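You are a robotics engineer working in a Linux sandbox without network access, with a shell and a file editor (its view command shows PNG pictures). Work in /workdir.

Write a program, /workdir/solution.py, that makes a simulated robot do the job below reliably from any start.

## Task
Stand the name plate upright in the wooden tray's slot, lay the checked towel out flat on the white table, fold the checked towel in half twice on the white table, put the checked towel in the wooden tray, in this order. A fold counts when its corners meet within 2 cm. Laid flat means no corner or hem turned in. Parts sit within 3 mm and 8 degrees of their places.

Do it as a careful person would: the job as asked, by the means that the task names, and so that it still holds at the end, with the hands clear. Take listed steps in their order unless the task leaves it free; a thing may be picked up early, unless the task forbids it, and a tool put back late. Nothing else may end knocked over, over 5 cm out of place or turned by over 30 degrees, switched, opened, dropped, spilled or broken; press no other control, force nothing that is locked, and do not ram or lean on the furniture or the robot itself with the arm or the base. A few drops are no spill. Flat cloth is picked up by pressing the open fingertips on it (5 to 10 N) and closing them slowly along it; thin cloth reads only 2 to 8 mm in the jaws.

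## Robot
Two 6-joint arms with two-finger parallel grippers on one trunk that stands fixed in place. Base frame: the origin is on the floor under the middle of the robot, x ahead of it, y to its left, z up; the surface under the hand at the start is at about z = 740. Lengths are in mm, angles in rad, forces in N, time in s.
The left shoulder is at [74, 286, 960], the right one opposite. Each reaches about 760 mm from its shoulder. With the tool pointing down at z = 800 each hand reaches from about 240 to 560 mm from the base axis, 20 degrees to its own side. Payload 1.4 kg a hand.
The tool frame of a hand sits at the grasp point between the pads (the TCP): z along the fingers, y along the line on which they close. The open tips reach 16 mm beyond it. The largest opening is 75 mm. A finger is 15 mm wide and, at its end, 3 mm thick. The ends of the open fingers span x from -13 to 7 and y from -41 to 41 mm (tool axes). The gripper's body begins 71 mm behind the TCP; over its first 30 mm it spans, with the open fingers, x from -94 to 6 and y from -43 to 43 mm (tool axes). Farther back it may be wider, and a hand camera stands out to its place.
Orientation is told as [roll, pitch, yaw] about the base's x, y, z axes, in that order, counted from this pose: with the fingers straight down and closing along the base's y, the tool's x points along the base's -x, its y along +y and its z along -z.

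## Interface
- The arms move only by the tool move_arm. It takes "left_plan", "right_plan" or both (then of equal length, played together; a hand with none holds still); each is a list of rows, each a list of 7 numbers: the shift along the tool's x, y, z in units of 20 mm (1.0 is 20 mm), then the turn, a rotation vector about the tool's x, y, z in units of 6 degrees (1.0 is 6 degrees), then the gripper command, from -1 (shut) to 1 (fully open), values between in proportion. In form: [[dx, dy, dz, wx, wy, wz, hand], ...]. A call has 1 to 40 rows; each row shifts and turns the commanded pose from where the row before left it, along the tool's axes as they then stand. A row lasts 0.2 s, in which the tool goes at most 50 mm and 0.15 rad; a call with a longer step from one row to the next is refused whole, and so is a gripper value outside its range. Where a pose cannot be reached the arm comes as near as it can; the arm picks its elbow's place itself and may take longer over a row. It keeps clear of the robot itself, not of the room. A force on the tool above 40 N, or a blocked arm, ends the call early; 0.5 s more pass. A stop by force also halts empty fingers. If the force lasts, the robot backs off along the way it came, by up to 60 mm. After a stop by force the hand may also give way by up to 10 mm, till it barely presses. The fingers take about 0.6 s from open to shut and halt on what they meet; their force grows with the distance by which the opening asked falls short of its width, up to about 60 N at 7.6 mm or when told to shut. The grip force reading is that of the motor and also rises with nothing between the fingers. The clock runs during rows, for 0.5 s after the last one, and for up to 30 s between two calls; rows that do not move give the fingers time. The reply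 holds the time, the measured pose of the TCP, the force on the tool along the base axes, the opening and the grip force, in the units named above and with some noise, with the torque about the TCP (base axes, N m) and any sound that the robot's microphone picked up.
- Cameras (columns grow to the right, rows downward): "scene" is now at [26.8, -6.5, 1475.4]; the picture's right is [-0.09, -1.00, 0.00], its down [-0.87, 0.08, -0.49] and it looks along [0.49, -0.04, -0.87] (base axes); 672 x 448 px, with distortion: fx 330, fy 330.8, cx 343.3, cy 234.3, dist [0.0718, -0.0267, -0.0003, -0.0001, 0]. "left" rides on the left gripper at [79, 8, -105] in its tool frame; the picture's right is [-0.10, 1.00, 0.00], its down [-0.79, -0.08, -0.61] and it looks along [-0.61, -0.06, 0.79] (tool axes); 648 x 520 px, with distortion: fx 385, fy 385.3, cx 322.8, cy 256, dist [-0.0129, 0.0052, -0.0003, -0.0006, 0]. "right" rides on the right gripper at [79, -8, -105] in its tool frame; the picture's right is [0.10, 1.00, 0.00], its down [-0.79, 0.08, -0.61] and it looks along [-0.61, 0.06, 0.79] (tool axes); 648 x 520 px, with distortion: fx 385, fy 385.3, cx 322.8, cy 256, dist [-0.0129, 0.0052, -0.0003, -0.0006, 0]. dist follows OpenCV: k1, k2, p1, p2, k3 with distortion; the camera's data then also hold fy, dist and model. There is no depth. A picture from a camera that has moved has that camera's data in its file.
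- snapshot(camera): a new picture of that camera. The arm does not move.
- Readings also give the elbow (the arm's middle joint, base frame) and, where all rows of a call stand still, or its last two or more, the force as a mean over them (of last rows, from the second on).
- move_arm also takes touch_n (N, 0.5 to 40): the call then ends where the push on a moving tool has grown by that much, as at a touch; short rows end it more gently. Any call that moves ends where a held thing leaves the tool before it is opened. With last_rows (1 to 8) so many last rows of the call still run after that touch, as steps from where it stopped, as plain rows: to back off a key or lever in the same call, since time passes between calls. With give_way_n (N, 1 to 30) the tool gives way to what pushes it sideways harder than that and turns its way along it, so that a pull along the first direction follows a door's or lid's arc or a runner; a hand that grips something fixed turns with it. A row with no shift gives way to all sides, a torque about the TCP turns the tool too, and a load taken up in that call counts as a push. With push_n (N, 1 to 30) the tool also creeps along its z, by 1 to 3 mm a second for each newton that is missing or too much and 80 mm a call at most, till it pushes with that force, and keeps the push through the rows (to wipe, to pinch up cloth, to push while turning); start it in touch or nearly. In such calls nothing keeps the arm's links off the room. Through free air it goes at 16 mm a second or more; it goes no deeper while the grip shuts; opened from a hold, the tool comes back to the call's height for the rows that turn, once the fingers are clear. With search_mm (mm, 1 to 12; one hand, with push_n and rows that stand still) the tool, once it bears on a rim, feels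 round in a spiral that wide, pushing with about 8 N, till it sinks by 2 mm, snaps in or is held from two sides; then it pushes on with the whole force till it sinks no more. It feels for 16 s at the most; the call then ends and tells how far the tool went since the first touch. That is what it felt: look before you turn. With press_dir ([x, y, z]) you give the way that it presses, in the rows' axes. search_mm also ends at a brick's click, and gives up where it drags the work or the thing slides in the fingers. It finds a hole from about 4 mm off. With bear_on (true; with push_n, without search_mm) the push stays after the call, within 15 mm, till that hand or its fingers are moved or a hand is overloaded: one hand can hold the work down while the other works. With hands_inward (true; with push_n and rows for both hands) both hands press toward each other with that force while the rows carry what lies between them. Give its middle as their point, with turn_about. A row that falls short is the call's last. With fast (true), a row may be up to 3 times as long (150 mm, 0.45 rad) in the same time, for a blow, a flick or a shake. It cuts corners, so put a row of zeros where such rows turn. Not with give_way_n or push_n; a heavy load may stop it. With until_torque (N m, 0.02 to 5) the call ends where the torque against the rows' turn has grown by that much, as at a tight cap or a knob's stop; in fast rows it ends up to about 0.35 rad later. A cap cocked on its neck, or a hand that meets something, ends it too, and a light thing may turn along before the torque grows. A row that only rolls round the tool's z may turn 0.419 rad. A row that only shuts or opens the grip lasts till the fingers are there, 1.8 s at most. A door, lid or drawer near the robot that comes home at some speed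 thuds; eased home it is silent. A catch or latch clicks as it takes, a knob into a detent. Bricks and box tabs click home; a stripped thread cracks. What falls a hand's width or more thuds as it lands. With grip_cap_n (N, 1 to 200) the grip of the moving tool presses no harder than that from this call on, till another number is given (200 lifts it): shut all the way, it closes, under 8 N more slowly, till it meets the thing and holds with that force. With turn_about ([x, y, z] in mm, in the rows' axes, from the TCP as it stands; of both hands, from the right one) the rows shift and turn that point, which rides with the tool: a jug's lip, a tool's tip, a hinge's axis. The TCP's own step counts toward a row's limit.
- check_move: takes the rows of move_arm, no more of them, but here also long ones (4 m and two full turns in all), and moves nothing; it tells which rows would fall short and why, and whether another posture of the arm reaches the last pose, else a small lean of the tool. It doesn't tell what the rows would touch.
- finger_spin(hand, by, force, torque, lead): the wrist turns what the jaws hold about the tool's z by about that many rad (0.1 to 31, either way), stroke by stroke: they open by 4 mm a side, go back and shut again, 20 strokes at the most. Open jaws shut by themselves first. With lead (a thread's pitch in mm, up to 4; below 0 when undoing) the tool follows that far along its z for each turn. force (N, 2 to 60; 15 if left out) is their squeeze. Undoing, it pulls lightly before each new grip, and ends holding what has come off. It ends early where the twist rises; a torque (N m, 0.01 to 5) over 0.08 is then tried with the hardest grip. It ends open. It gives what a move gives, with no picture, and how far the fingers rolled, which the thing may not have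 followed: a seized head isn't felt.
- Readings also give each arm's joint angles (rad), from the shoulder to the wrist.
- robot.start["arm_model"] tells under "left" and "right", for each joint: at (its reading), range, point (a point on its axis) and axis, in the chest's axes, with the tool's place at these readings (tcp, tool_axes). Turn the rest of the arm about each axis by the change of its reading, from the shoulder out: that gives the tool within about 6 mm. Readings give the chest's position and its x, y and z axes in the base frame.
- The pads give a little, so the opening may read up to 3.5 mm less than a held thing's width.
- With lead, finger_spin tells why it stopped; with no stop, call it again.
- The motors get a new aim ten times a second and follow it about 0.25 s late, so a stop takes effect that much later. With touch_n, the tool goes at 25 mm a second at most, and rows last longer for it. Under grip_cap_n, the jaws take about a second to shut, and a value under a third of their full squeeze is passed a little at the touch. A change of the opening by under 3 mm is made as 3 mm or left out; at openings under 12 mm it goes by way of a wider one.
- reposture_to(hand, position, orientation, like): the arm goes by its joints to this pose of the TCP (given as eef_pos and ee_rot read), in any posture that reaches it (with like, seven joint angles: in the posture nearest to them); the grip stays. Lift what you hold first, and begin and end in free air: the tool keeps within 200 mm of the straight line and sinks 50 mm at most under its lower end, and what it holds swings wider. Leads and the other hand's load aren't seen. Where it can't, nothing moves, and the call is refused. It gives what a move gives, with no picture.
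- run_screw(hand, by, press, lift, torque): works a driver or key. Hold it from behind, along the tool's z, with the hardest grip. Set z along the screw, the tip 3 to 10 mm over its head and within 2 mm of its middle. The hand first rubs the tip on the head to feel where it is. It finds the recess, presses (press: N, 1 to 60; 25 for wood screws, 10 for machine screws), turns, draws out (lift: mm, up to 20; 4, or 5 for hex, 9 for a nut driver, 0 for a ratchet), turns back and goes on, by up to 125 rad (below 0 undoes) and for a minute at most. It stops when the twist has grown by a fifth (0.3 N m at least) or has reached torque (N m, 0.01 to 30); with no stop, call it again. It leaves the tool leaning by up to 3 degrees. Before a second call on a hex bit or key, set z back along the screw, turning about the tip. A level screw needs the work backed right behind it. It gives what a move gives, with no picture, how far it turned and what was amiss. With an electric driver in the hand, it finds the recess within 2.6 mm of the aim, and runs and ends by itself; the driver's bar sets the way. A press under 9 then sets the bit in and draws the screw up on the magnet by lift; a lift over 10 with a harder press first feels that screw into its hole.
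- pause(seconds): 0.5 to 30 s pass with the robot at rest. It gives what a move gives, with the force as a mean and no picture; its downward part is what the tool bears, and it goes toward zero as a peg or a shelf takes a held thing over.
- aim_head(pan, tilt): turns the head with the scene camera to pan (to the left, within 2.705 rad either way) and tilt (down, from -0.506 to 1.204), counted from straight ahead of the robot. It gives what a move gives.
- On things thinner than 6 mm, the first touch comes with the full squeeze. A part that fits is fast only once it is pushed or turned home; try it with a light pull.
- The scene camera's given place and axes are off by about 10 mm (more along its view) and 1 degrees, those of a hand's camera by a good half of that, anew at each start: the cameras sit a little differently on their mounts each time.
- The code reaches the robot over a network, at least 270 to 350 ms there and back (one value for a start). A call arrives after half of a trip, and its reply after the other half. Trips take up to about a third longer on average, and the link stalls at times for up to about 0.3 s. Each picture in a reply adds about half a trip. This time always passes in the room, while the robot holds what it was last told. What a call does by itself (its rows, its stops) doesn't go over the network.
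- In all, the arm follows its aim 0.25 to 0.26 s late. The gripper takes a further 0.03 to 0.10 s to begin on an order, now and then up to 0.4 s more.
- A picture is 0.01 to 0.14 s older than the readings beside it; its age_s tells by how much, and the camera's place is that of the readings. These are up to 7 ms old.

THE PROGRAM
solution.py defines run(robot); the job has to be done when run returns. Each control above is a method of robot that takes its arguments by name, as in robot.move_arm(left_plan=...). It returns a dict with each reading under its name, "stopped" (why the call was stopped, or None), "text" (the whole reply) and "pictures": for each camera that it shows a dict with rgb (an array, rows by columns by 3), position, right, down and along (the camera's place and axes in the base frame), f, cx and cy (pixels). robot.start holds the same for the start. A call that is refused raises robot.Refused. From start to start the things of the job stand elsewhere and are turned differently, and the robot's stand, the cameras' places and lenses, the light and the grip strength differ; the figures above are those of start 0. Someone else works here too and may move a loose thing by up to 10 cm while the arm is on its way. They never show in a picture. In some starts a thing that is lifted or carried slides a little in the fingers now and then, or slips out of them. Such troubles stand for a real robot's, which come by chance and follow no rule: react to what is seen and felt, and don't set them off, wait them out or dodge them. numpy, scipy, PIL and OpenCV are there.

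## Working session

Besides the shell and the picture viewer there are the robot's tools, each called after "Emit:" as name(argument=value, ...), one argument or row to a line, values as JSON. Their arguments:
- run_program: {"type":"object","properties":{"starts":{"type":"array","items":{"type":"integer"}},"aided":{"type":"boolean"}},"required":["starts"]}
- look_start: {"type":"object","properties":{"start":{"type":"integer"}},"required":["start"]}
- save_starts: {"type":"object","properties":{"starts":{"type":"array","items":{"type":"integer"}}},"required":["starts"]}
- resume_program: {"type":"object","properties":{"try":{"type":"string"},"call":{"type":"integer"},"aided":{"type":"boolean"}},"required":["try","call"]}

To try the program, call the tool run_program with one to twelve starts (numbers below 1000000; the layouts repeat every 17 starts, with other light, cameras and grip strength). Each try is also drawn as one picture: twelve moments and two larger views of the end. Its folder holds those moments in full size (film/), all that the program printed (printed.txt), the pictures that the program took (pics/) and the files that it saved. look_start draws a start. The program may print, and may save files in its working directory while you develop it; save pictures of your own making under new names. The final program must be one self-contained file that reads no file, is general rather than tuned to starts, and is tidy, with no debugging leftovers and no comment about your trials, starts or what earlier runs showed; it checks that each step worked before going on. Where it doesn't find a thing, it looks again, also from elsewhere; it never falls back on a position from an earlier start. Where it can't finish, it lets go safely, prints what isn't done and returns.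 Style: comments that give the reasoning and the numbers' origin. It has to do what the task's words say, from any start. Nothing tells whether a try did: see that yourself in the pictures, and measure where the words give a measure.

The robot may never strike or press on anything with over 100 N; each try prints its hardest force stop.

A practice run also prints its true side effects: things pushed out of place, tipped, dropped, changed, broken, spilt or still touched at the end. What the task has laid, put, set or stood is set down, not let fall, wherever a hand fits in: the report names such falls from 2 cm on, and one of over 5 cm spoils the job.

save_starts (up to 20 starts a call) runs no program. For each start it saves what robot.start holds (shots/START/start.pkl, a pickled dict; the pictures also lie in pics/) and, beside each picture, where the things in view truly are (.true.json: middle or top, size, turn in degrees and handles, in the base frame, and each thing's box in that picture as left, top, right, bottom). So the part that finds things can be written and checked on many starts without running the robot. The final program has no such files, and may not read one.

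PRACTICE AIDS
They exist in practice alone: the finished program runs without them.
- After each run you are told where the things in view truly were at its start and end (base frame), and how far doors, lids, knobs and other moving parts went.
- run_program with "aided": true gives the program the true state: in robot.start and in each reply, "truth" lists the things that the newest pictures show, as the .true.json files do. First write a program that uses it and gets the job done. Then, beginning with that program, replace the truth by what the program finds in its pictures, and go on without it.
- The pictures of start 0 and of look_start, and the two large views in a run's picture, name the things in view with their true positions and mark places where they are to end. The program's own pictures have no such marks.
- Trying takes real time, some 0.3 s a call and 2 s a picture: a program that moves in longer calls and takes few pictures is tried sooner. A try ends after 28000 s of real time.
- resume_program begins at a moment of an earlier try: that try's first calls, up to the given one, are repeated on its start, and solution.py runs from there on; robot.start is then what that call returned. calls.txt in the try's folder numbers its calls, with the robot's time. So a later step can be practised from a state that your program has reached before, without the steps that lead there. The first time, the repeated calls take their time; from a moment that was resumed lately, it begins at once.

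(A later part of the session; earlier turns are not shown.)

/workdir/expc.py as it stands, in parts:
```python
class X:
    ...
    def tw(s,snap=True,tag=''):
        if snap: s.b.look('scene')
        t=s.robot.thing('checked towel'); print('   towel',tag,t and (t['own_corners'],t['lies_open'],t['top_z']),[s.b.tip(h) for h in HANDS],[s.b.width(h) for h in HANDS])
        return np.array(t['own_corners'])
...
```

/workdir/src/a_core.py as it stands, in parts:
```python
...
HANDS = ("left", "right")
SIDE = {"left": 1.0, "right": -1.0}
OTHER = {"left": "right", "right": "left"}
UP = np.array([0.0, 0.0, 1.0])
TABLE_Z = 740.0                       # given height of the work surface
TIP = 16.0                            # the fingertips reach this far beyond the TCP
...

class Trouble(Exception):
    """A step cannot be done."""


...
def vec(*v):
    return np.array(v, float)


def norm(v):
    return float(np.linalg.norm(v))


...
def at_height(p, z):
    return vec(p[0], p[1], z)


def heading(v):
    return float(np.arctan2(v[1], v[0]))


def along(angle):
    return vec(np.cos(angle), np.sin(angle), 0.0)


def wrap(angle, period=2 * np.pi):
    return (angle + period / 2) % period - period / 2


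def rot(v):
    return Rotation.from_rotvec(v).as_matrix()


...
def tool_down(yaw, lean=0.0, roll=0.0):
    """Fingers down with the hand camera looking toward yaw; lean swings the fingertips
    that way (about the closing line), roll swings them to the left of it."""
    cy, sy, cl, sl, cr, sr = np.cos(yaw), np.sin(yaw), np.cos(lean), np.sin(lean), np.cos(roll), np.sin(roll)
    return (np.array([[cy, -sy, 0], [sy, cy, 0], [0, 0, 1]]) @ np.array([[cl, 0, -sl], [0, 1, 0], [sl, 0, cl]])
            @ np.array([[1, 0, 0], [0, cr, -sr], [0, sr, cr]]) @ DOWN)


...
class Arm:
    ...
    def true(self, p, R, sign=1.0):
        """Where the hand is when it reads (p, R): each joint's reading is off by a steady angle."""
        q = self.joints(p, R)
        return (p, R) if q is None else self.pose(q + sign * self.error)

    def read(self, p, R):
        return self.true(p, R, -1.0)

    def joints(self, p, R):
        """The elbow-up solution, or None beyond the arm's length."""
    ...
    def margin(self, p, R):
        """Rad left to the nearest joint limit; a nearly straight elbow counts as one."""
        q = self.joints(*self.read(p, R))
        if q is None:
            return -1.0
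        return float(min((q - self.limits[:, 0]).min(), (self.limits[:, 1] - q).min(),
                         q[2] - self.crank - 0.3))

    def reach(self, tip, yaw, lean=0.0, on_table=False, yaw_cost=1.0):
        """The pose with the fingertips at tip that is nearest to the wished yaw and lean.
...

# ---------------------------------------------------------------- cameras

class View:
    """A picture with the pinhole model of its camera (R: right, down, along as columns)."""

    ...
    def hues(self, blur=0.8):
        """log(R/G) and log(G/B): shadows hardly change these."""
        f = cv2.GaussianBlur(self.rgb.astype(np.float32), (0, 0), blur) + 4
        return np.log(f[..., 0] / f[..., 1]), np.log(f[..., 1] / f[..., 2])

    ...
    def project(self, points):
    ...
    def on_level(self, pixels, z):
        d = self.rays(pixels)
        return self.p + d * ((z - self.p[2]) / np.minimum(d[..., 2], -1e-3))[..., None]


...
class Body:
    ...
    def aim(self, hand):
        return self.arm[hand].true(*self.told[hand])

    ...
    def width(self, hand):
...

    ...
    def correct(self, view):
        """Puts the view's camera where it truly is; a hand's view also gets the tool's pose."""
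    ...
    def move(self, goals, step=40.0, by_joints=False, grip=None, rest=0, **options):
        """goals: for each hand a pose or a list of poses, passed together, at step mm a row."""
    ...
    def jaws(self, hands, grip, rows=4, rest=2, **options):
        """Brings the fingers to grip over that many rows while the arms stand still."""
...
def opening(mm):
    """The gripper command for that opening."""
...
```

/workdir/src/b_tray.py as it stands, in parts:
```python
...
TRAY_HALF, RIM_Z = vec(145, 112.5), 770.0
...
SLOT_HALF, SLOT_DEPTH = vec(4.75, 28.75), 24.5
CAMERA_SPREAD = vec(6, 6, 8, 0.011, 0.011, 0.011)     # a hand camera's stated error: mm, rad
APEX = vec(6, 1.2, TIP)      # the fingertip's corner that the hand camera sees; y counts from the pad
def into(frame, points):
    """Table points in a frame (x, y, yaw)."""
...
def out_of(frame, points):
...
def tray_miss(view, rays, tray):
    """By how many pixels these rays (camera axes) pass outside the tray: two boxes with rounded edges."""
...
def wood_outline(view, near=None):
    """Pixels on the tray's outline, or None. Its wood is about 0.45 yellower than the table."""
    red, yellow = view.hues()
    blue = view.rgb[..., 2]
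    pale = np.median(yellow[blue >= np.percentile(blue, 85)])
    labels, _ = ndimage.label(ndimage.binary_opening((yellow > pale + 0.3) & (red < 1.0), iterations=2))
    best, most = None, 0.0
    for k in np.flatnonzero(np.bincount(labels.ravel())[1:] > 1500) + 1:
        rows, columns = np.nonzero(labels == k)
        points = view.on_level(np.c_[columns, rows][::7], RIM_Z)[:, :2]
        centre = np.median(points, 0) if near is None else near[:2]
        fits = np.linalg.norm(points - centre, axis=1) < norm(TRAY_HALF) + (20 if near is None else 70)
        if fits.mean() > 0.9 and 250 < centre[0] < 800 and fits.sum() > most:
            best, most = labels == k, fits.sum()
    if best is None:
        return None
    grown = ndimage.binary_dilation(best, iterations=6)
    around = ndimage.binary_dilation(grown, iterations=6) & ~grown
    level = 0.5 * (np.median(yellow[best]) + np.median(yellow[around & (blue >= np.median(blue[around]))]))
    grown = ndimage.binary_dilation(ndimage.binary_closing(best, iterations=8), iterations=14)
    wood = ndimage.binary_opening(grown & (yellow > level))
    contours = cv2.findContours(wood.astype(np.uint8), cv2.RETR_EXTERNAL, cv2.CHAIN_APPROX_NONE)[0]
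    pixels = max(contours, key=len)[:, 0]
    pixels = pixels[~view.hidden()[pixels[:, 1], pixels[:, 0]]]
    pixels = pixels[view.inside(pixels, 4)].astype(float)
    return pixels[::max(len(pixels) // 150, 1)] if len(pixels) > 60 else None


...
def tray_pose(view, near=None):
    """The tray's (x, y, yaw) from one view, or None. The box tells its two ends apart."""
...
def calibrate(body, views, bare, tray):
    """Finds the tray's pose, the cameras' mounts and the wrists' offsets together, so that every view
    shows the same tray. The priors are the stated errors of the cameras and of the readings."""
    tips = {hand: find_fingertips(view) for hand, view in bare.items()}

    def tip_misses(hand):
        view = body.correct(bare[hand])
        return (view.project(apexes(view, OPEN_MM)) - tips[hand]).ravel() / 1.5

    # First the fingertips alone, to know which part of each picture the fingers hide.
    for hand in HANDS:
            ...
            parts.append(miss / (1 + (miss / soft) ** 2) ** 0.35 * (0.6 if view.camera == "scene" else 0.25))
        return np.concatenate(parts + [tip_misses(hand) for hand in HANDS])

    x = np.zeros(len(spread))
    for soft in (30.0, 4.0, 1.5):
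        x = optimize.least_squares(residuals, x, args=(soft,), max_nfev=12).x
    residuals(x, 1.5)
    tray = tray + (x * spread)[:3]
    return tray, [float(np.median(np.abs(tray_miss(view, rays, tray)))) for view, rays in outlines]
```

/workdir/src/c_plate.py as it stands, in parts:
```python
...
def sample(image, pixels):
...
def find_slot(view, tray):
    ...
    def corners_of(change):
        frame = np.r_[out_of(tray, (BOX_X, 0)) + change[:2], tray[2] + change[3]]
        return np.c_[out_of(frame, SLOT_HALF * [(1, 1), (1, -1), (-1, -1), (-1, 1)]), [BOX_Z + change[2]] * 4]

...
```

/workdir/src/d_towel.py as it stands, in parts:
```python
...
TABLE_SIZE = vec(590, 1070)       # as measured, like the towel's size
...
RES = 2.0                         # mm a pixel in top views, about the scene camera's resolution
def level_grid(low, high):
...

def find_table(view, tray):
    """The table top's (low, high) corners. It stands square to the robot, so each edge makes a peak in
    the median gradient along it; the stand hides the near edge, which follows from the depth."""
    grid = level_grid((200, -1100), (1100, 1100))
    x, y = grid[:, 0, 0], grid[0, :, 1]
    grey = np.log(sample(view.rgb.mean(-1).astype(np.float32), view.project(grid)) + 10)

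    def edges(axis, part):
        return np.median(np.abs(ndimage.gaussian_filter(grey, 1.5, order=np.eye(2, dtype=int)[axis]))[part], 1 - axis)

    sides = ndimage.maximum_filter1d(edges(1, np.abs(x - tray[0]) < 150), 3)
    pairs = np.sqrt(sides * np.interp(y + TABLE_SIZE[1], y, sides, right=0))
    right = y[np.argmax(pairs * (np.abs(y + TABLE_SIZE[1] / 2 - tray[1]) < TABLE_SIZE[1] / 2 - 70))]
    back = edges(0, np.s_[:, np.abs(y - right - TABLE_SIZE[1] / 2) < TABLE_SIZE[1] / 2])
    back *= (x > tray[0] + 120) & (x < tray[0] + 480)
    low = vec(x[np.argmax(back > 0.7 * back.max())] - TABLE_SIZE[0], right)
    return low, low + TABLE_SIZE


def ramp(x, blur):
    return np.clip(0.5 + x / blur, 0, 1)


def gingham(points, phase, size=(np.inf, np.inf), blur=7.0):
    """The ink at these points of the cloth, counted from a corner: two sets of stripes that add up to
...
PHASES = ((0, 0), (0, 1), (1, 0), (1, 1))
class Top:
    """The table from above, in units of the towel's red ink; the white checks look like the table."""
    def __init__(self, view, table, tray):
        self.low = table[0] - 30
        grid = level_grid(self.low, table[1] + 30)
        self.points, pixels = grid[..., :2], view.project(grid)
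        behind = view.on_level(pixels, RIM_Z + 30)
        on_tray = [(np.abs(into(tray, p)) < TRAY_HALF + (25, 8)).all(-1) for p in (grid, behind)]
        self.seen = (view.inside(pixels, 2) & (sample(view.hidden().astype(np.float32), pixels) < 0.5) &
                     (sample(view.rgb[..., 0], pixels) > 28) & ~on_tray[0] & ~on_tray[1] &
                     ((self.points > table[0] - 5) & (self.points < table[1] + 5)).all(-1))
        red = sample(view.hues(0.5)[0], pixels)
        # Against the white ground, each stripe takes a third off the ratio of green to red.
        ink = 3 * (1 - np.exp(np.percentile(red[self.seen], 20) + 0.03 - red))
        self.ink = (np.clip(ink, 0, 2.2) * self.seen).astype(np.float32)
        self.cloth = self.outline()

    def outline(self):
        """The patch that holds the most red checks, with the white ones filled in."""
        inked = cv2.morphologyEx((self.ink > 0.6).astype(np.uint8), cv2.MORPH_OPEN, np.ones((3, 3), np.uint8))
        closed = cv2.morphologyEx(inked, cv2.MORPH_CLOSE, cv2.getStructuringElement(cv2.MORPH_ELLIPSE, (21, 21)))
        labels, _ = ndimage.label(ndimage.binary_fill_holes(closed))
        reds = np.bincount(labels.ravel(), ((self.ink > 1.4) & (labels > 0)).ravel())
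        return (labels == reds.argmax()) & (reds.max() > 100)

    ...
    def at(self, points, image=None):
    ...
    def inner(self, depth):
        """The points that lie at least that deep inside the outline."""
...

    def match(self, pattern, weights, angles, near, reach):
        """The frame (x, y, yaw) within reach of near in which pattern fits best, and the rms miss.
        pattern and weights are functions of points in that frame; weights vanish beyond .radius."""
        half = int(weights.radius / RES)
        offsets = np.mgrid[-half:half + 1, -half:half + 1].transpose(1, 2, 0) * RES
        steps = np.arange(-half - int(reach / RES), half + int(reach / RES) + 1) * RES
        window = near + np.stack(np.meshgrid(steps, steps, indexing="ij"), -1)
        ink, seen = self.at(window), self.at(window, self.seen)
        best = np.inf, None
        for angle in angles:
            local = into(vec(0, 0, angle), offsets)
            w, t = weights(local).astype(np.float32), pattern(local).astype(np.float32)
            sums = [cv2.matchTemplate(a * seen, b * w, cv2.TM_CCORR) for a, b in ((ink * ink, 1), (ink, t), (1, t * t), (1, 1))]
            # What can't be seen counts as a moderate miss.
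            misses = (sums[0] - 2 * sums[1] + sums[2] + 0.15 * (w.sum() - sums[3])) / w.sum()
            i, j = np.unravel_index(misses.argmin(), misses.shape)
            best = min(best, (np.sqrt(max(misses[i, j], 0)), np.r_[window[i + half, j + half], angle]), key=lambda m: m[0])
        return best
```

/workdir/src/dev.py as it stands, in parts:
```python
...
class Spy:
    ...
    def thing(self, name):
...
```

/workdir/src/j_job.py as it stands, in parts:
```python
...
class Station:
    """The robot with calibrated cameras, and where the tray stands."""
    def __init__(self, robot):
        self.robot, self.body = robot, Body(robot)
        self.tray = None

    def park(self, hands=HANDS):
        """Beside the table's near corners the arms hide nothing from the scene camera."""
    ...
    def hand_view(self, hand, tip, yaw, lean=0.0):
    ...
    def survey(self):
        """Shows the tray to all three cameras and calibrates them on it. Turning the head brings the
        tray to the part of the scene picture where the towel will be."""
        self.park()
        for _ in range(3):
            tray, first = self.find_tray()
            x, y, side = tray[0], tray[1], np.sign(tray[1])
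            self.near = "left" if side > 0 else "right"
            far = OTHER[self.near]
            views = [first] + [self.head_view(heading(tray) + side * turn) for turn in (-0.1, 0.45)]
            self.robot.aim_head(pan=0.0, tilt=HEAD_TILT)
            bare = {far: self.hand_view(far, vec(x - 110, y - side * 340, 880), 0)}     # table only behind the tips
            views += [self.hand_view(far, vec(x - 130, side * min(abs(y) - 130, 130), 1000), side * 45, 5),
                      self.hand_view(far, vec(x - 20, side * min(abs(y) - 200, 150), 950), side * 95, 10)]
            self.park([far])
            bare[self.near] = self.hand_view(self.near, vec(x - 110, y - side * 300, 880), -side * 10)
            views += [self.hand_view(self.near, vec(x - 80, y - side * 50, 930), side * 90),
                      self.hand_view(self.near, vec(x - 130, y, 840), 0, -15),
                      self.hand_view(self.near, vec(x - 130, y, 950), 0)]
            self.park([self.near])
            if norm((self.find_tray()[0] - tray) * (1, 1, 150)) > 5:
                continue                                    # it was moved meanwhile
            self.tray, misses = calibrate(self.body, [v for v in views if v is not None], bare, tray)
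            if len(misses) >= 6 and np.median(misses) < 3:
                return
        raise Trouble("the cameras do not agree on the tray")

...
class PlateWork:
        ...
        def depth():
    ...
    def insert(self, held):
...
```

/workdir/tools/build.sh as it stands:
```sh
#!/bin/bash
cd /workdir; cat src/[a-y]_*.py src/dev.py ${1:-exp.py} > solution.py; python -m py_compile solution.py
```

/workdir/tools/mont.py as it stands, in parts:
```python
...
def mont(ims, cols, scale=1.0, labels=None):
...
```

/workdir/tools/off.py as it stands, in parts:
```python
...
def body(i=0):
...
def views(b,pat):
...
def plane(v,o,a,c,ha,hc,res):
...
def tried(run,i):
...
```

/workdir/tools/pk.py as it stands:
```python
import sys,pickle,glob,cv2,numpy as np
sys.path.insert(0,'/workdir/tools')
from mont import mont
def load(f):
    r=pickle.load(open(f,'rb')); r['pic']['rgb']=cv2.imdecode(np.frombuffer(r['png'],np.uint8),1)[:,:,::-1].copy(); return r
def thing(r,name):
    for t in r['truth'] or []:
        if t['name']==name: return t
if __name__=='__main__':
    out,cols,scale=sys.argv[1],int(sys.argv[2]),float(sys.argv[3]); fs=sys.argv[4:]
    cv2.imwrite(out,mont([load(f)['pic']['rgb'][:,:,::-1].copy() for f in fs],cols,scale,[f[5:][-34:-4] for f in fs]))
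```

View /workdir/tmp/a.png

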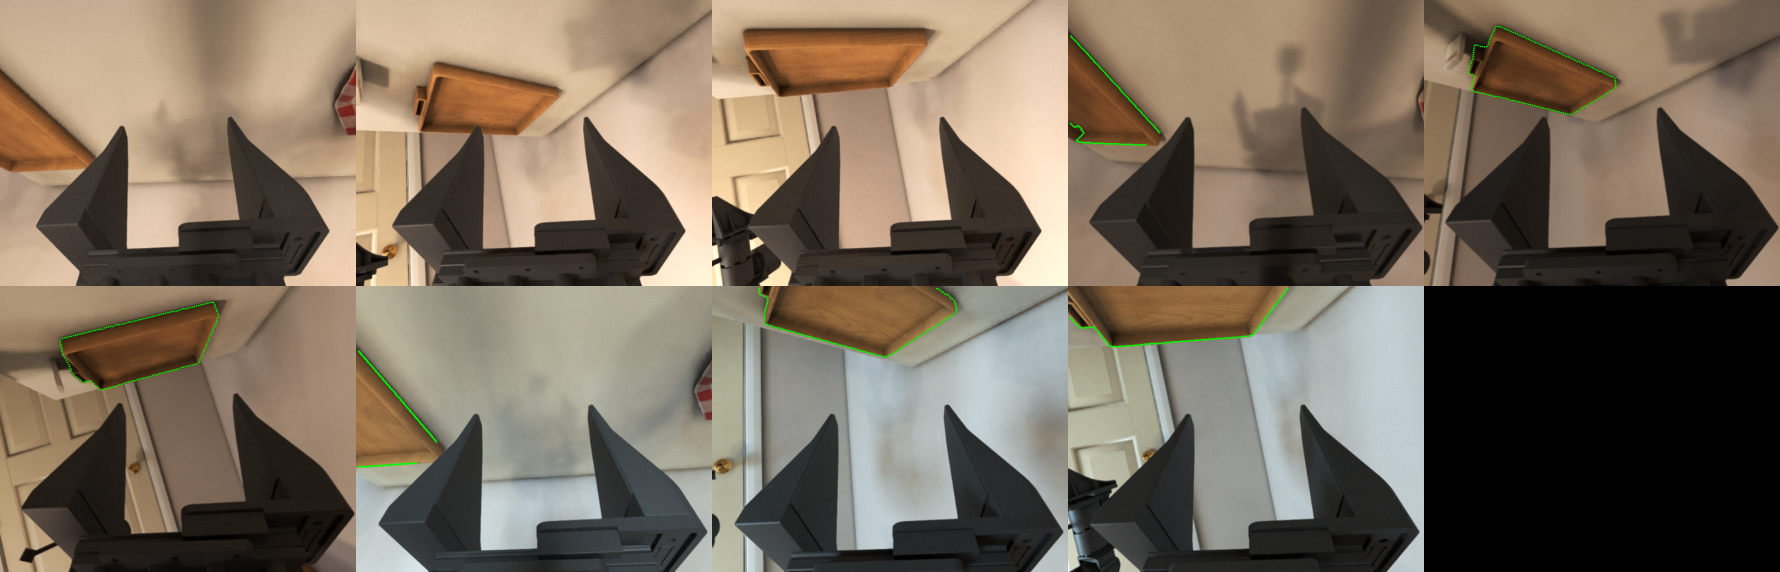

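```bash
cd /workdir && python - <<'E'
p='src/b_tray.py'; s=open(p).read()
old=s[s.index("    best, most = None, 0.0\n"):s.index("    if best is None:")]
new='''    expected = np.zeros(red.shape, np.uint8)
    if near is not None:
        rim = np.c_[out_of(near, TRAY_HALF * SQUARE), [RIM_Z] * 4]
        cv2.fillConvexPoly(expected, view.project(rim).clip(-5000, 5000).astype(np.int32), 1)
        expected = cv2.dilate(expected, np.ones((41, 41), np.uint8))
    best, most = None, 0.0
    for k in np.flatnonzero(np.bincount(labels.ravel())[1:] > 1500) + 1:
        rows, columns = np.nonzero(labels == k)
        if near is None:        # a patch of the tray's size, within reach
            points = view.on_level(np.c_[columns, rows][::7], RIM_Z)[:, :2]
            centre = np.median(points, 0)
            fits = 250 < centre[0] < 800 and np.percentile(np.linalg.norm(points - centre, axis=1), 90) < norm(TRAY_HALF) + 20
        else:
            fits = expected[rows, columns].mean() > 0.5
        if fits and len(rows) > most:
            best, most = labels == k, len(rows)
'''
s=s.replace(old,new)
s=s.replace("CAMERA_SPREAD = ","SQUARE = np.array([(1, 1), (1, -1), (-1, -1), (-1, 1)])\nCAMERA_SPREAD = ",1)
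s=s.replace("    return tray, [float(np.median(np.abs(tray_miss(view, rays, tray)))) for view, rays in outlines]","    return tray, [view.camera for view, rays in outlines if np.median(np.abs(tray_miss(view, rays, tray))) < 3]")
s=s.replace("The priors are the stated errors of the cameras and of the readings.\"\"\"","The priors are the stated errors of the cameras and of the readings. Also\n    returns the camera of each view that agrees.\"\"\"")
open(p,'w').write(s)
p='src/c_plate.py'; s=open(p).read()
s=s.replace("SLOT_HALF * [(1, 1), (1, -1), (-1, -1), (-1, 1)]","SLOT_HALF * SQUARE")
open(p,'w').write(s)
p='src/j_job.py'; s=open(p).read()
s=s.replace("self.tray, misses = calibrate","self.tray, agreeing = calibrate").replace("            if len(misses) >= 6 and np.median(misses) < 3:\n                return","            if len(agreeing) >= 6 and len(set(agreeing)) == 3:\n                self.table = find_table(self.body.correct(first), self.tray)\n                return")
s=s.replace("self.tray = None","self.tray = self.table = self.near = None")
s=s.replace("""vec(x - 130, side * min(abs(y) - 130, 130), 1000), side * 45, 5),
                      self.hand_view(far, vec(x - 20, side * min(abs(y) - 200, 150), 950), side * 95, 10)]""","""vec(min(x - 130, 370), side * min(abs(y) - 170, 130), 1020), side * 50, 10),
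                      self.hand_view(far, vec(min(x - 20, 450), side * min(abs(y) - 220, 130), 980), side * 90, 15)]""")
open(p,'w').write(s)
p='src/d_towel.py'; s=open(p).read()
s=s.replace('''    sides = ndimage.maximum_filter1d(edges(1, np.abs(x - tray[0]) < 150), 3)
    pairs = np.sqrt(sides * np.interp(y + TABLE_SIZE[1], y, sides, right=0))
''','''    sides = edges(1, np.abs(x - tray[0]) < 150)
    pairs = sides * np.interp(y + TABLE_SIZE[1], y, ndimage.maximum_filter1d(sides, 25), right=0)
''')
s=s.replace('''        # Against the white ground, each stripe takes a third off the ratio of green to red.
        ink = 3 * (1 - np.exp(np.percentile(red[self.seen], 20) + 0.03 - red))
        self.ink = (np.clip(ink, 0, 2.2) * self.seen).astype(np.float32)
''','''        # Against the table, log(R/G) measures 0.27 more on pink checks and 0.93 more on red ones.
        ink = np.interp(red - np.percentile(red[self.seen], 20), (0.03, 0.27, 0.5, 0.93), (0, 1, 1.5, 2))
        self.ink = (ink * self.seen).astype(np.float32)
''').replace("self.ink > 0.6","self.ink > 0.7").replace("self.ink > 1.4","self.ink > 1.6")
open(p,'w').write(s)
E
cat > tmp/mod2.py <<'E'
import sys,time; sys.path.insert(0,'/workdir/tools')
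from off import *
for run,i in (('027',103),('030',8),('032',14),('030',7),('030',0),('030',11),('030',3),('032',2),('027',125)):
    b=body(i); vs=views(b,f'/workdir/runs/{run}_start{i}/s*.pkl'); t=tray_pose(vs[0]); bare={'left':vs[3],'right':vs[6]}
    t2,res=calibrate(b,vs[:3]+vs[4:6]+vs[7:10],bare,t); tr=next(thing(v.rec,'linen tray') for v in vs if thing(v.rec,'linen tray'))['top']
    v=b.correct(vs[0]); lo,hi=find_table(v,t2); T=Top(v,(lo,hi),t2)
    tw=thing(v.rec,'checked towel'); c=np.array(tw['own_corners'][3]); tip=T.points[T.cloth][T.points[T.cloth]@vec(0.97,0.25)==(T.points[T.cloth]@vec(0.97,0.25)).max()][0]
    print('%3d %5.1f %5.1f %5.2f'%(i,*(t2[:2]-tr[:2]),np.degrees(t2[2])),len(res),(lo+hi)/2-tr[:2]-(10,365),tip-c[:2],np.degrees(b.arm['left'].error),np.degrees(b.arm['right'].error),flush=True)
E
python tmp/mod2.py
```

```text
103 -10.0   5.3 -0.34 8 [ -17. -300.] [ -44. -107.] [ 0.2  0.5  0.6  4.6 -1.   3.6] [-0.7 -0.1 -0.1  2.2 -4.   2.4]
  8   7.1   4.4  0.52 8 [ 1. 36.] [-2.  7.] [0.5 0.1 0.2 0.8 0.7 0.5] [-0.4 -0.2 -0.2 -2.  -1.5  0.8]
 14  -7.1  -6.8 -1.02 8 [ -9. -10.] [  0. -11.] [-0.4  0.1  0.1  0.1  1.   2.6] [-0.1 -0.2 -0.1  1.2  1.  -2.1]
  7  -1.0   0.4 -0.21 8 [-3.  0.] [-4.  3.] [ 0.2 -0.3 -0.1 -1.2  1.7 -0.2] [-0.8 -0.3 -0.2  0.1 -2.5  0.9]
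  0  -4.6  -5.8 -0.94 8 [ 3. -8.] [ 4. -5.] [-0.1  0.   0.   0.2  1.4 -3.4] [ 0.2 -0.1 -0.2  0.5  1.2 -2.3]
 11  -2.7  -5.3 -0.60 8 [-1. -6.] [ 2. -3.] [ 0.1  0.2  0.1 -0.5  1.8 -1.3] [-0.  -0.4 -0.4  0.9  1.  -2.2]
  3  -4.2   0.1 -0.28 8 [-5. -2.] [-4. -1.] [-0.  -0.1  0.  -0.2  1.3 -1.1] [-0.2 -0.1 -0.2  0.7 -1.  -0.8]
  2  -2.8  -2.3 -0.58 8 [-1. -4.] [ 0. -1.] [-0.6 -0.1 -0.1 -1.1  0.4  1.9] [ 0.2 -0.2 -0.3  0.6  0.5 -2.3]
125   0.6   0.5 -0.04 8 [-1. 40.] [-2.  3.] [ 0.3  0.5  0.4  2.7 -0.7 -1.6] [ 0.1 -0.3 -0.2 -0.4  0.  -0.4]
```

```bash
cd /workdir && python - <<'E'
p='src/d_towel.py'; s=open(p).read()
old=s[s.index("def find_table("):s.index("def ramp(")]
new='''def find_table(view, tray):
    """The table top's (low, high) corners. It stands square to the robot, so each edge is a line with a
    gradient nearly all along it. The stand hides the near edge, which follows from the depth."""
    grid = level_grid((200, -1100), (1100, 1100))
    x, y = grid[:, 0, 0], grid[0, :, 1]
    red, yellow = view.hues(0.5)
    layers = [sample(image, view.project(grid)) for image in (np.log(view.rgb[..., 1] + np.float32(10)), 3 * red, 3 * yellow)]

    def edges(axis, part):
        slopes = [ndimage.gaussian_filter(layer, np.roll((2, 6), axis), order=np.roll((1, 0), axis)) for layer in layers]
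        return np.percentile(np.linalg.norm(slopes, axis=0)[part], 20, axis=1 - axis)

    back = edges(0, np.s_[:, np.abs(y - tray[1] + np.sign(tray[1]) * 250) < 300]) * (np.abs(x - tray[0] - 300) < 180)
    far = x[np.argmax(back > 0.7 * back.max())]
    sides = edges(1, (x > far - 400) & (x < far - 15))
    pairs = sides * np.interp(y + TABLE_SIZE[1], y, ndimage.maximum_filter1d(sides, 21), right=0)
    right = y[np.argmax(pairs * (np.abs(y + TABLE_SIZE[1] / 2 - tray[1]) < TABLE_SIZE[1] / 2 - 70))]
    return vec(far - TABLE_SIZE[0], right), vec(far, right + TABLE_SIZE[1])


'''
s=s.replace(old,new)
open(p,'w').write(s)
E
python tmp/t1.py | cut -c1-60
```

```text
11 [ 1.3 -2.5] 0.26 [0.  0.8 1.9] [0.  1.1 1.8] 0.20 0.07
20 [-1.9 -3.7] 0.27 [0.3 1.  1.8] [0.  1.6 2.2] 0.18 0.07
39 [-2.7 -1.4] 0.26 [0.2 0.8 1.8] [0.  0.9 1.5] 0.16 0.06
4 [-1.9 -1.8] 0.26 [0.3 1.  1.9] [0.  3.5 4.9] 0.15 0.06
58 [-2.1 -0.9] 0.24 [0.  0.8 1.8] [0.  0.6 2.6] 0.18 0.07
77 [-5.2 -1.7] 0.26 [0.2 0.8 1.8] [0.  1.6 2.4] 0.18 0.07
9 [-1.3 -3.1] 0.26 [0.2 0.8 1.8] [0.  0.9 1.7] 0.17 0.07
96 [ 0.3 -2.1] 0.26 [0.1 0.8 1.8] [0.  1.  1.6] 0.18 0.07
103 [-21.  12.] 0.24 [0.2 0.9 1.7] [0. 2. 3.] 0.19 0.07
11 [-1. -8.] 0.27 [0.  0.8 1.9] [0.  1.1 1.8] 0.17 0.07
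125 [-3. -2.] 0.27 [0.2 0.9 1.9] [0.  2.2 3.2] 0.17 0.07
96 [-3. -8.] 0.26 [0.1 0.8 1.8] [0.  1.  1.6] 0.18 0.10
11 [-1. -8.] 0.27 [0.  0.8 1.9] [0.  1.1 1.8] 0.20 0.10
130 [-5. -8.] 0.26 [0.2 0.8 1.8] [0.  1.7 2.6] 0.22 0.11
96 [-3. -6.] 0.26 [0.1 0.8 1.8] [0.  1.  1.6] 0.16 0.07
0 [ -3. -10.] 0.27 [0.2 0.9 1.9] [0.  1.8 3.8] 0.16 0.07
11 [-1. -8.] 0.27 [0.  0.8 1.9] [0.  1.1 1.8] 0.15 0.06
130 [-5. -8.] 0.26 [0.2 0.8 1.8] [0.  1.7 2.7] 0.17 0.07
3 [-5. -4.] 0.26 [0.2 0.9 1.9] [0.  1.3 2. ] 0.16 0.07
7 [-3. -2.] 0.24 [0.1 0.8 1.8] [0.  0.5 2.5] 0.18 0.07
8 [1. 2.] 0.26 [0.2 0.8 1.7] [0.  0.8 1.7] 0.15 0.07
130 [-5. -8.] 0.26 [0.2 0.8 1.8] [0.  1.7 2.7] 0.15 0.07
14 [ -7. -10.] 0.26 [0.3 0.9 1.8] [0.  1.8 3. ] 0.15 0.07
147 [ -3. -10.] 0.27 [0.2 0.9 1.9] [0.  3.  3.9] 0.17 0.07
164 [ -1. -10.] 0.26 [0.1 0.8 1.9] [0.  1.  1.9] 0.16 0.07
2 [-3. -6.] 0.27 [0.3 0.9 1.7] [0.  1.5 2.4] 0.20 0.07
```

```bash
cd /workdir && python - <<'E'
p='src/d_towel.py'; s=open(p).read()
s=s[:s.index("    def match(")]+'''    def match(self, pattern, radius, angles, near, reach):
        """The rms miss and the frame (x, y, yaw) within reach of near in which a pattern fits best.
        pattern gives the ink and the weight for points in that frame, out to radius."""
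        half, more = int(radius / RES), int(reach / RES)
        offsets = np.mgrid[-half:half + 1, -half:half + 1].transpose(1, 2, 0) * RES
        window = near + np.mgrid[-half - more:half + more + 1, -half - more:half + more + 1].transpose(1, 2, 0) * RES
        ink, seen = self.at(window), self.at(window, self.seen)
        best = np.inf, None
        for angle in angles:
            t, w = (np.float32(a) for a in pattern(into(vec(0, 0, angle), offsets)))
            sums = [cv2.matchTemplate(a * seen, b * w, cv2.TM_CCORR) for a, b in ((ink * ink, 1), (ink, t), (1, t * t), (1, 1))]
            # What can't be seen counts as a moderate miss.
            misses = (sums[0] - 2 * sums[1] + sums[2] + 0.1 * (w.sum() - sums[3])) / w.sum()
            i, j = np.unravel_index(misses.argmin(), misses.shape)
            best = min(best, (np.sqrt(max(misses[i, j], 0)), np.r_[window[i + half, j + half], angle]), key=lambda m: m[0])
        return best

    def corner(self, near, yaw, reach=40, turn=25, phases=PHASES):
        """The best fit of a flat corner as (miss, frame, phase); the cloth lies in the frame's first quadrant."""
        def fit(phase):
            def pattern(points):
                return gingham(points, phase), (points.min(-1) > -22) & (np.linalg.norm(points, axis=-1) < 72)
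            return self.match(pattern, 72, yaw + np.radians(np.arange(-turn, turn + 1, 3)), near, reach) + (phase,)
        return min(map(fit, phases), key=lambda m: m[0])

    def extreme(self, direction, depth=0.5):
        points = self.inner(depth)
        return points[np.argmax(points @ along(direction)[:2])]
'''
open(p,'w').write(s)

p='src/a_core.py'; s=open(p).read()
s=s.replace('''        q = self.joints(*self.read(p, R))
        if q is None:
            return -1.0
''','''        q = self.joints(p, R)
        if q is None:
            return -1.0
        q = q - self.error
''')
s=s.replace('''

# ---------------------------------------------------------------- cameras
''','''
    def hold(self, tip, yaw, lean=0.0):
        """The same for a hand that carries cloth. It gains reach by swinging its fingers away from the
        robot, if possible about the base's y, which doesn't twist a hem held between both hands."""
        outward = heading(tip - self.base)
        grid = np.array([(tilt, share * outward, turn) for tilt in np.radians(np.arange(0, 100, 5))
                         for share in (0, 0.35, 0.7, 1) for turn in np.radians(np.arange(-180, 180, 15))])
        cost = 0.3 * (grid[:, 0] - lean) ** 2 + 2 * (grid[:, 1] * np.sin(grid[:, 0])) ** 2 + grid[:, 2] ** 2
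        for tilt, way, turn in grid[np.argsort(cost, kind="stable")]:
            R = rot(tilt * along(way - np.pi / 2)) @ tool_down(yaw + turn)
            p = tip - TIP * R[:, 2]
            if self.margin(p, R) > 0.12 and (p + HAND_HULL @ R.T)[:, 2].min() > TABLE_Z + 15:
                return p, R
        return None


# ---------------------------------------------------------------- cameras
''',1)
s=s.replace("\n\nclass Trouble","HAND_HULL = np.array([(x, y, z) for y in (-50, 50) for x, z in ((-94, -71), (6, -71), (100, -100))])  # body, camera\n\n\nclass Trouble",1).replace("= 0\nHAND","= 0\nHAND")
open(p,'w').write(s)
E
cat > src/k_cloth.py <<'E'


# ---------------------------------------------------------------- handling cloth

PINCH_MM = 44.0          # narrower jaws raise too low a pleat to hold
PRESS = 16.0             # the soft arm turns this overtravel into the 5 to 10 N that a pinch needs
LOW_Z = TABLE_Z + 15     # fingertips at the end of a lay-down


class Lost(Exception):
    """The towel isn't in the hand, or not where it was seen: look again."""


class ClothHands:
    """Pinches, stretches and lays down. The towel is stiff and keeps its creases, so each hand turns with
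    the cloth it holds, and cloth is always laid down trailing: that draws it flat."""

    def __init__(self, station):
        self.station, self.body = station, station.body
        self.holds = {}          # hand: the direction toward the towel's middle, counted from the hand's yaw

    def look(self):
        station = self.station
        station.park([h for h in HANDS if h not in self.holds])
        view = self.body.look("scene")
        tray = tray_pose(view, station.tray) if self.holds else tray_pose(view)
        if tray is not None and norm((tray - station.tray) * (1, 1, 150)) > 8:
            station.tray = tray
        return Top(view, station.table, station.tray)

    def room(self):
        """The free part of the table: its near and far x, and the y of its middle as near to the
        robot's as the towel's diagonal allows."""
        (near, right), (far, left) = self.station.table
        rim = out_of(self.station.tray, TRAY_HALF * SQUARE)[:, 1]
        right, left = (right, rim.min()) if self.station.near == "left" else (rim.max(), left)
        spare = min(280, (left - right) / 2)
        return near, far, float(np.clip(0, right + spare, left - spare))

    def pinch_pose(self, hand, point, yaw, yaw_cost):
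        return self.body.arm[hand].reach(at_height(point, TABLE_Z), yaw, on_table=True, yaw_cost=yaw_cost)

    def hover(self, poses, height, grip):
        self.body.move({h: (p + height * UP, R) for h, (p, R) in poses.items()}, by_joints=True, grip=grip)

    def pinch(self, poses, inward):
        """Presses the open fingertips on the cloth and closes them along it. inward: for each hand the
        direction toward the towel's middle."""
        body = self.body
        for press in (PRESS, PRESS + 6):
            self.hover(poses, 50, opening(PINCH_MM))
            body.move({h: [(p + 12 * UP, R), (p - press * UP, R)] for h, (p, R) in poses.items()}, step=9, rest=1)
            if body.jaws(poses, -1.0, rows=5):
                body.jaws(poses, -1.0, rows=2)          # a pleat that gives way can end the call early
            body.move({h: (p + 20 * UP, R) for h, (p, R) in poses.items()}, step=14)
            for hand, (p, R) in poses.items():
                if body.width(hand) > 0.5:
                    self.holds[hand] = inward[hand] - heading(R[:, 1]) + np.pi / 2
            print("pinch", {h: (poses[h][0][:2].round(), round(np.degrees(heading(poses[h][1][:, 1])) - 90), body.width(h)) for h in poses})
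            poses = {h: pose for h, pose in poses.items() if h not in self.holds}
            if not poses:
                return
        raise Lost

    def pinch_roughly(self, hand, top, worth, toward):
        """Pinches where worth (a function of points) is highest, some way inside the outline: the
        corner itself then gets no crease. The jaws close toward the given point, if the arm can."""
        arm = self.body.arm[hand]
        for depth in (34, 26, 18, 10):
            points = top.inner(depth)
            if len(points) and worth(points).max() > worth(top.inner(1)).max() - 70:
                break
        if not len(points):
            raise Lost
        points = points[(np.linalg.norm(points - arm.base[:2], axis=1) < 600) & (points[:, 0] > 250)]
        for point in points[np.argsort(-worth(points))][:400:20]:
            inward, azimuth = heading(toward - point), heading(point - arm.base[:2])
            pose = self.pinch_pose(hand, point, azimuth + wrap(inward + np.pi / 2 - azimuth, np.pi), 0.5)
            if pose is not None:
                self.hover({hand: pose}, 110, opening(PINCH_MM))
                self.pinch({hand: pose}, {hand: inward})
                return point
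        raise Trouble("the towel is out of reach")

    def carry(self, ways, inward, step=30, leans=None):
        """Takes the fingertips along these ways, each hand turned so that its cloth points inward."""
        goals = {}
        for hand, way in ways.items():
            goals[hand] = [self.body.arm[hand].hold(tip, inward[hand] - self.holds[hand], lean)
                           for tip, lean in zip(way, leans or [0] * len(way))]
            if any(pose is None for pose in goals[hand]):
                print("no hold", hand, way)
                raise Lost
        stopped = self.body.move(goals, step=step, by_joints=True)
        if stopped: print("STOP", stopped)
        if any(self.body.width(hand) < 0.3 for hand in ways):
            raise Lost

    @staticmethod
    def pair(middle, span):
        return {hand: middle + vec(0, SIDE[hand] * span / 2, 0) for hand in HANDS}

    def stretch(self, middle, span, most, inward):
        """Moves the hands apart till the cloth between them holds them back, and returns that span."""
        body = self.body
        while True:
            self.carry({h: [tip] for h, tip in self.pair(middle, span).items()}, inward)
            lag = sum(SIDE[h] * (body.aim(h)[0] - body.pose(h)[0])[1] for h in HANDS)
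            print("  span %.0f lag %.1f" % (span, lag), end="")
            if lag > 12 or span >= most:
                print()
                return span - max(lag - 6, 0)
            span = min(span + 22, most)

    @staticmethod
    def glide(start, end, hang):
        """The way of a lay-down for cloth that hangs that far. It sinks at 45 degrees and then levels
        out, so that the hand outruns the cloth that it pays out."""
        shares = np.linspace(0, 1, 8)
        return [np.r_[start + s * (end - start), LOW_Z + hang * (1 - s) ** 1.4] for s in shares]

    def lay(self, start, end, y, span, hang, inward):
        """Both hands lay the cloth down from x = start to x = end."""
        ways = {h: self.glide(vec(start, tip[1]), vec(end, tip[1]), hang) for h, tip in self.pair(vec(0, y, 0), span).items()}
        self.carry({h: way[:1] for h, way in ways.items()}, inward, step=25)
        self.carry({h: way[1:] for h, way in ways.items()}, inward, step=25)

    def release(self, hands, iron=False):
        """To iron, the fingertips open while they press on the table: that spreads the pleat again."""
        body, hands = self.body, list(hands)
        if iron:
            body.move({h: (at_height(body.aim(h)[0], TABLE_Z + TIP - 8), body.aim(h)[1]) for h in hands}, step=8)
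        body.jaws(hands, opening(50 if iron else 36), rows=4, rest=1)
        body.move({h: self.body.arm[h].hold(body.tip(h) + 70 * UP, heading(body.aim(h)[1][:, 1]) - np.pi / 2) or body.aim(h)
                   for h in hands}, step=15, by_joints=True)
        for hand in hands:
            self.holds.pop(hand, None)

    def put_down(self):
        """Lowers whatever the hands still hold to the table and lets go."""
        body = self.body
        self.holds = {h: angle for h, angle in self.holds.items() if body.width(h) > 0.3}
        near, _, y = self.room()
        if self.holds:
            tips = self.pair(vec(max(near + 150, 400), y, LOW_Z + 25), 240)
            body.move({h: body.arm[h].hold(tips[h], 0.0) for h in self.holds}, step=25, by_joints=True)
            self.release(self.holds)


# ---------------------------------------------------------------- step 2: laying the towel flat

def both(angle):
    """A direction for the left hand and its mirror image for the right one."""
    return {hand: SIDE[hand] * np.radians(angle) for hand in HANDS}


class Flattening(ClothHands):
    def trail(self, hand):
        """Lets the towel hang from one hand and lays it down toward that hand's side: its end is then
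        a corner. The other hand pinches that end. Returns the distance between the two."""
        near, _, y = self.room()
        x, side, inward = max(near + 130, 400), SIDE[hand], both(-90)
        way = self.glide(vec(x, y - side * 250), vec(x, y + side * 270), 490)
        here = self.body.tip(hand)
        self.carry({hand: [at_height(here, 900), vec(x + 20, y + side * 60, 1270), way[0] + 15 * UP]}, inward)
        self.carry({hand: way[1:]}, inward)
        here = self.body.tip(hand)[:2]
        point = self.pinch_roughly(OTHER[hand], self.look(), lambda points: np.linalg.norm(points - here, axis=1), here)
        return norm(point - here)

    def open_up(self, top):
        """From a heap to a roughly spread towel."""
        near, far, y = self.room()
        middle = top.inner(1).mean(0)
        hand = "left" if middle[1] > 0 else "right"
        self.pinch_roughly(hand, top, lambda points: np.linalg.norm(points - middle, axis=1), middle)
        for _ in range(3):
            span = self.trail(hand)
            span = self.stretch(vec(430, y, 1030), span - 15, 520, both(-90))
            if span > 395:          # more than a hem would give: this is the diagonal
                break
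            self.lay(440, 420, y, span, 100, both(-90))
            self.release([hand])
            hand = OTHER[hand]
        # Laid down folded along its diagonal, the towel shows its other two corners as peaks.
        self.lay(min(far - 80, 650), max(near + 30, 290), y, span, 265, both(-90))
        self.release([OTHER[hand]])
        here, peak = self.body.tip(hand)[:2], along(-SIDE[hand] * np.radians(20))[:2]
        top = self.look()
        point = self.pinch_roughly(OTHER[hand], top, lambda points: points @ peak, vec(here[0], y - SIDE[hand] * 50))
        self.lay_away(norm(point - here))

    def lay_away(self, span):
        near, far, y = self.room()
        span = self.stretch(vec(420, y, 1040), span - 15, 430, both(-126))
        self.lay(max(near + 10, 270), min(far - 70, 680), y, span, 300, both(-126))
        self.release(HANDS)

    def near_corners(self, top):
        return {hand: top.corner(top.extreme(SIDE[hand] * np.radians(135)), -np.pi / 2 * (hand == "left")) for hand in HANDS}

    def lay_toward(self, corners):
        near, far, y = self.room()
        poses, inward = {}, {}
        for hand, (miss, frame, phase) in corners.items():
            inset = (14, 32) if hand == "left" else (32, 14)
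            yaw = frame[2] if hand == "left" else frame[2] + np.pi / 2
            poses[hand] = self.pinch_pose(hand, out_of(frame, inset), yaw, 3)
            inward[hand] = frame[2] + np.pi / 4
        if any(pose is None for pose in poses.values()):
            raise Lost
        self.hover(poses, 25, 1.0)
        for hand, (miss, frame, phase) in corners.items():
            top = Top(self.body.look(hand), self.station.table, self.station.tray)
            again, seen, _ = top.corner(frame[:2], frame[2], 18, 6, [phase])
            print("corner", hand, phase, "%.2f %.2f" % (miss, again), frame[:2], seen[:2] - frame[:2], np.degrees([frame[2], seen[2]]))
            poses[hand] = poses[hand][0] + np.r_[seen[:2] - frame[:2], 0], poses[hand][1]
        self.pinch(poses, inward)
        span = norm(poses["left"][0] - poses["right"][0])
        span = self.stretch(vec(480, y, 1060), span - 10, 425, both(-45))
        self.lay(min(far - 60, 700), max(near + 50, 290), y, span, 290, both(-45))
        self.release(HANDS, iron=True)
E
cat > exp.py <<'E'

def run(robot):
    r=Spy(robot,False); s=Station(r); s.survey()
    _pickle.dump((s.tray,s.body.mount,{h:s.body.arm[h].error for h in HANDS},s.table),open('cal.pkl','wb'))
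    f=Flattening(s)
    def st():
        top=f.look(); t=r.thing('checked towel'); print('#%d'%r.n,'share %.2f'%top.share(),t['lies_open'],[round(c[2]) for c in t['own_corners']]); return top
    try:
        f.open_up(st()); top=st(); f.lay_toward(f.near_corners(top)); st()
    except Lost:
        import traceback; print(traceback.format_exc()[-400:]); f.put_down(); st()
E
tools/build.sh; cat > tools/seq.py <<'E'
"""seq.py out run res starts... : the scene pictures of the cloth stage from above"""
import sys; sys.path.insert(0,'/workdir/tools')
from off import *
out,run,res=sys.argv[1],sys.argv[2],float(sys.argv[3])
starts=[int(a) for a in sys.argv[4:]] or sorted(int(d.split('start')[1]) for d in glob.glob(f'runs/{run}_start*'))
import os; first=int(os.environ.get('FIRST',5)); last=int(os.environ.get('LAST',99))
rows=[]
for i in starts:
    b,vs,t=tried(run,i); sc=[(k,v) for k,v in vs.items() if v.camera=='scene'][first:last]; row=[]
    for k,v in sc:
        c=vec(max(t[0]-10,450),max(t[1]+400,0),741.5); im=plane(v,c,vec(0,-1,0),vec(-1,0,0),330,260,res)
        tw=thing(v.rec,'checked towel')
        for q in (tw['own_corners'] if tw else []):
            q=v.on_level(v.project(np.array(q)),741.5)-c
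            cv2.circle(im,(int((330-q[1])/res),int((260-q[0])/res)),2,(255,0,0),-1)
        cv2.putText(im,'%d #%d %s'%(i,k,tw and tw['lies_open']),(3,13),0,0.45,(0,255,255),1,cv2.LINE_AA); row.append(im)
    rows.append(row)
n=max(len(r) for r in rows); z=next(r for r in rows if r)[0]*0; cols=int(os.environ.get('COLS',n))
cv2.imwrite(out,mont([im for r in rows for im in r+[z]*((n-len(r)) if cols==n else 0)],cols))
E
```

```text
(no output)
```

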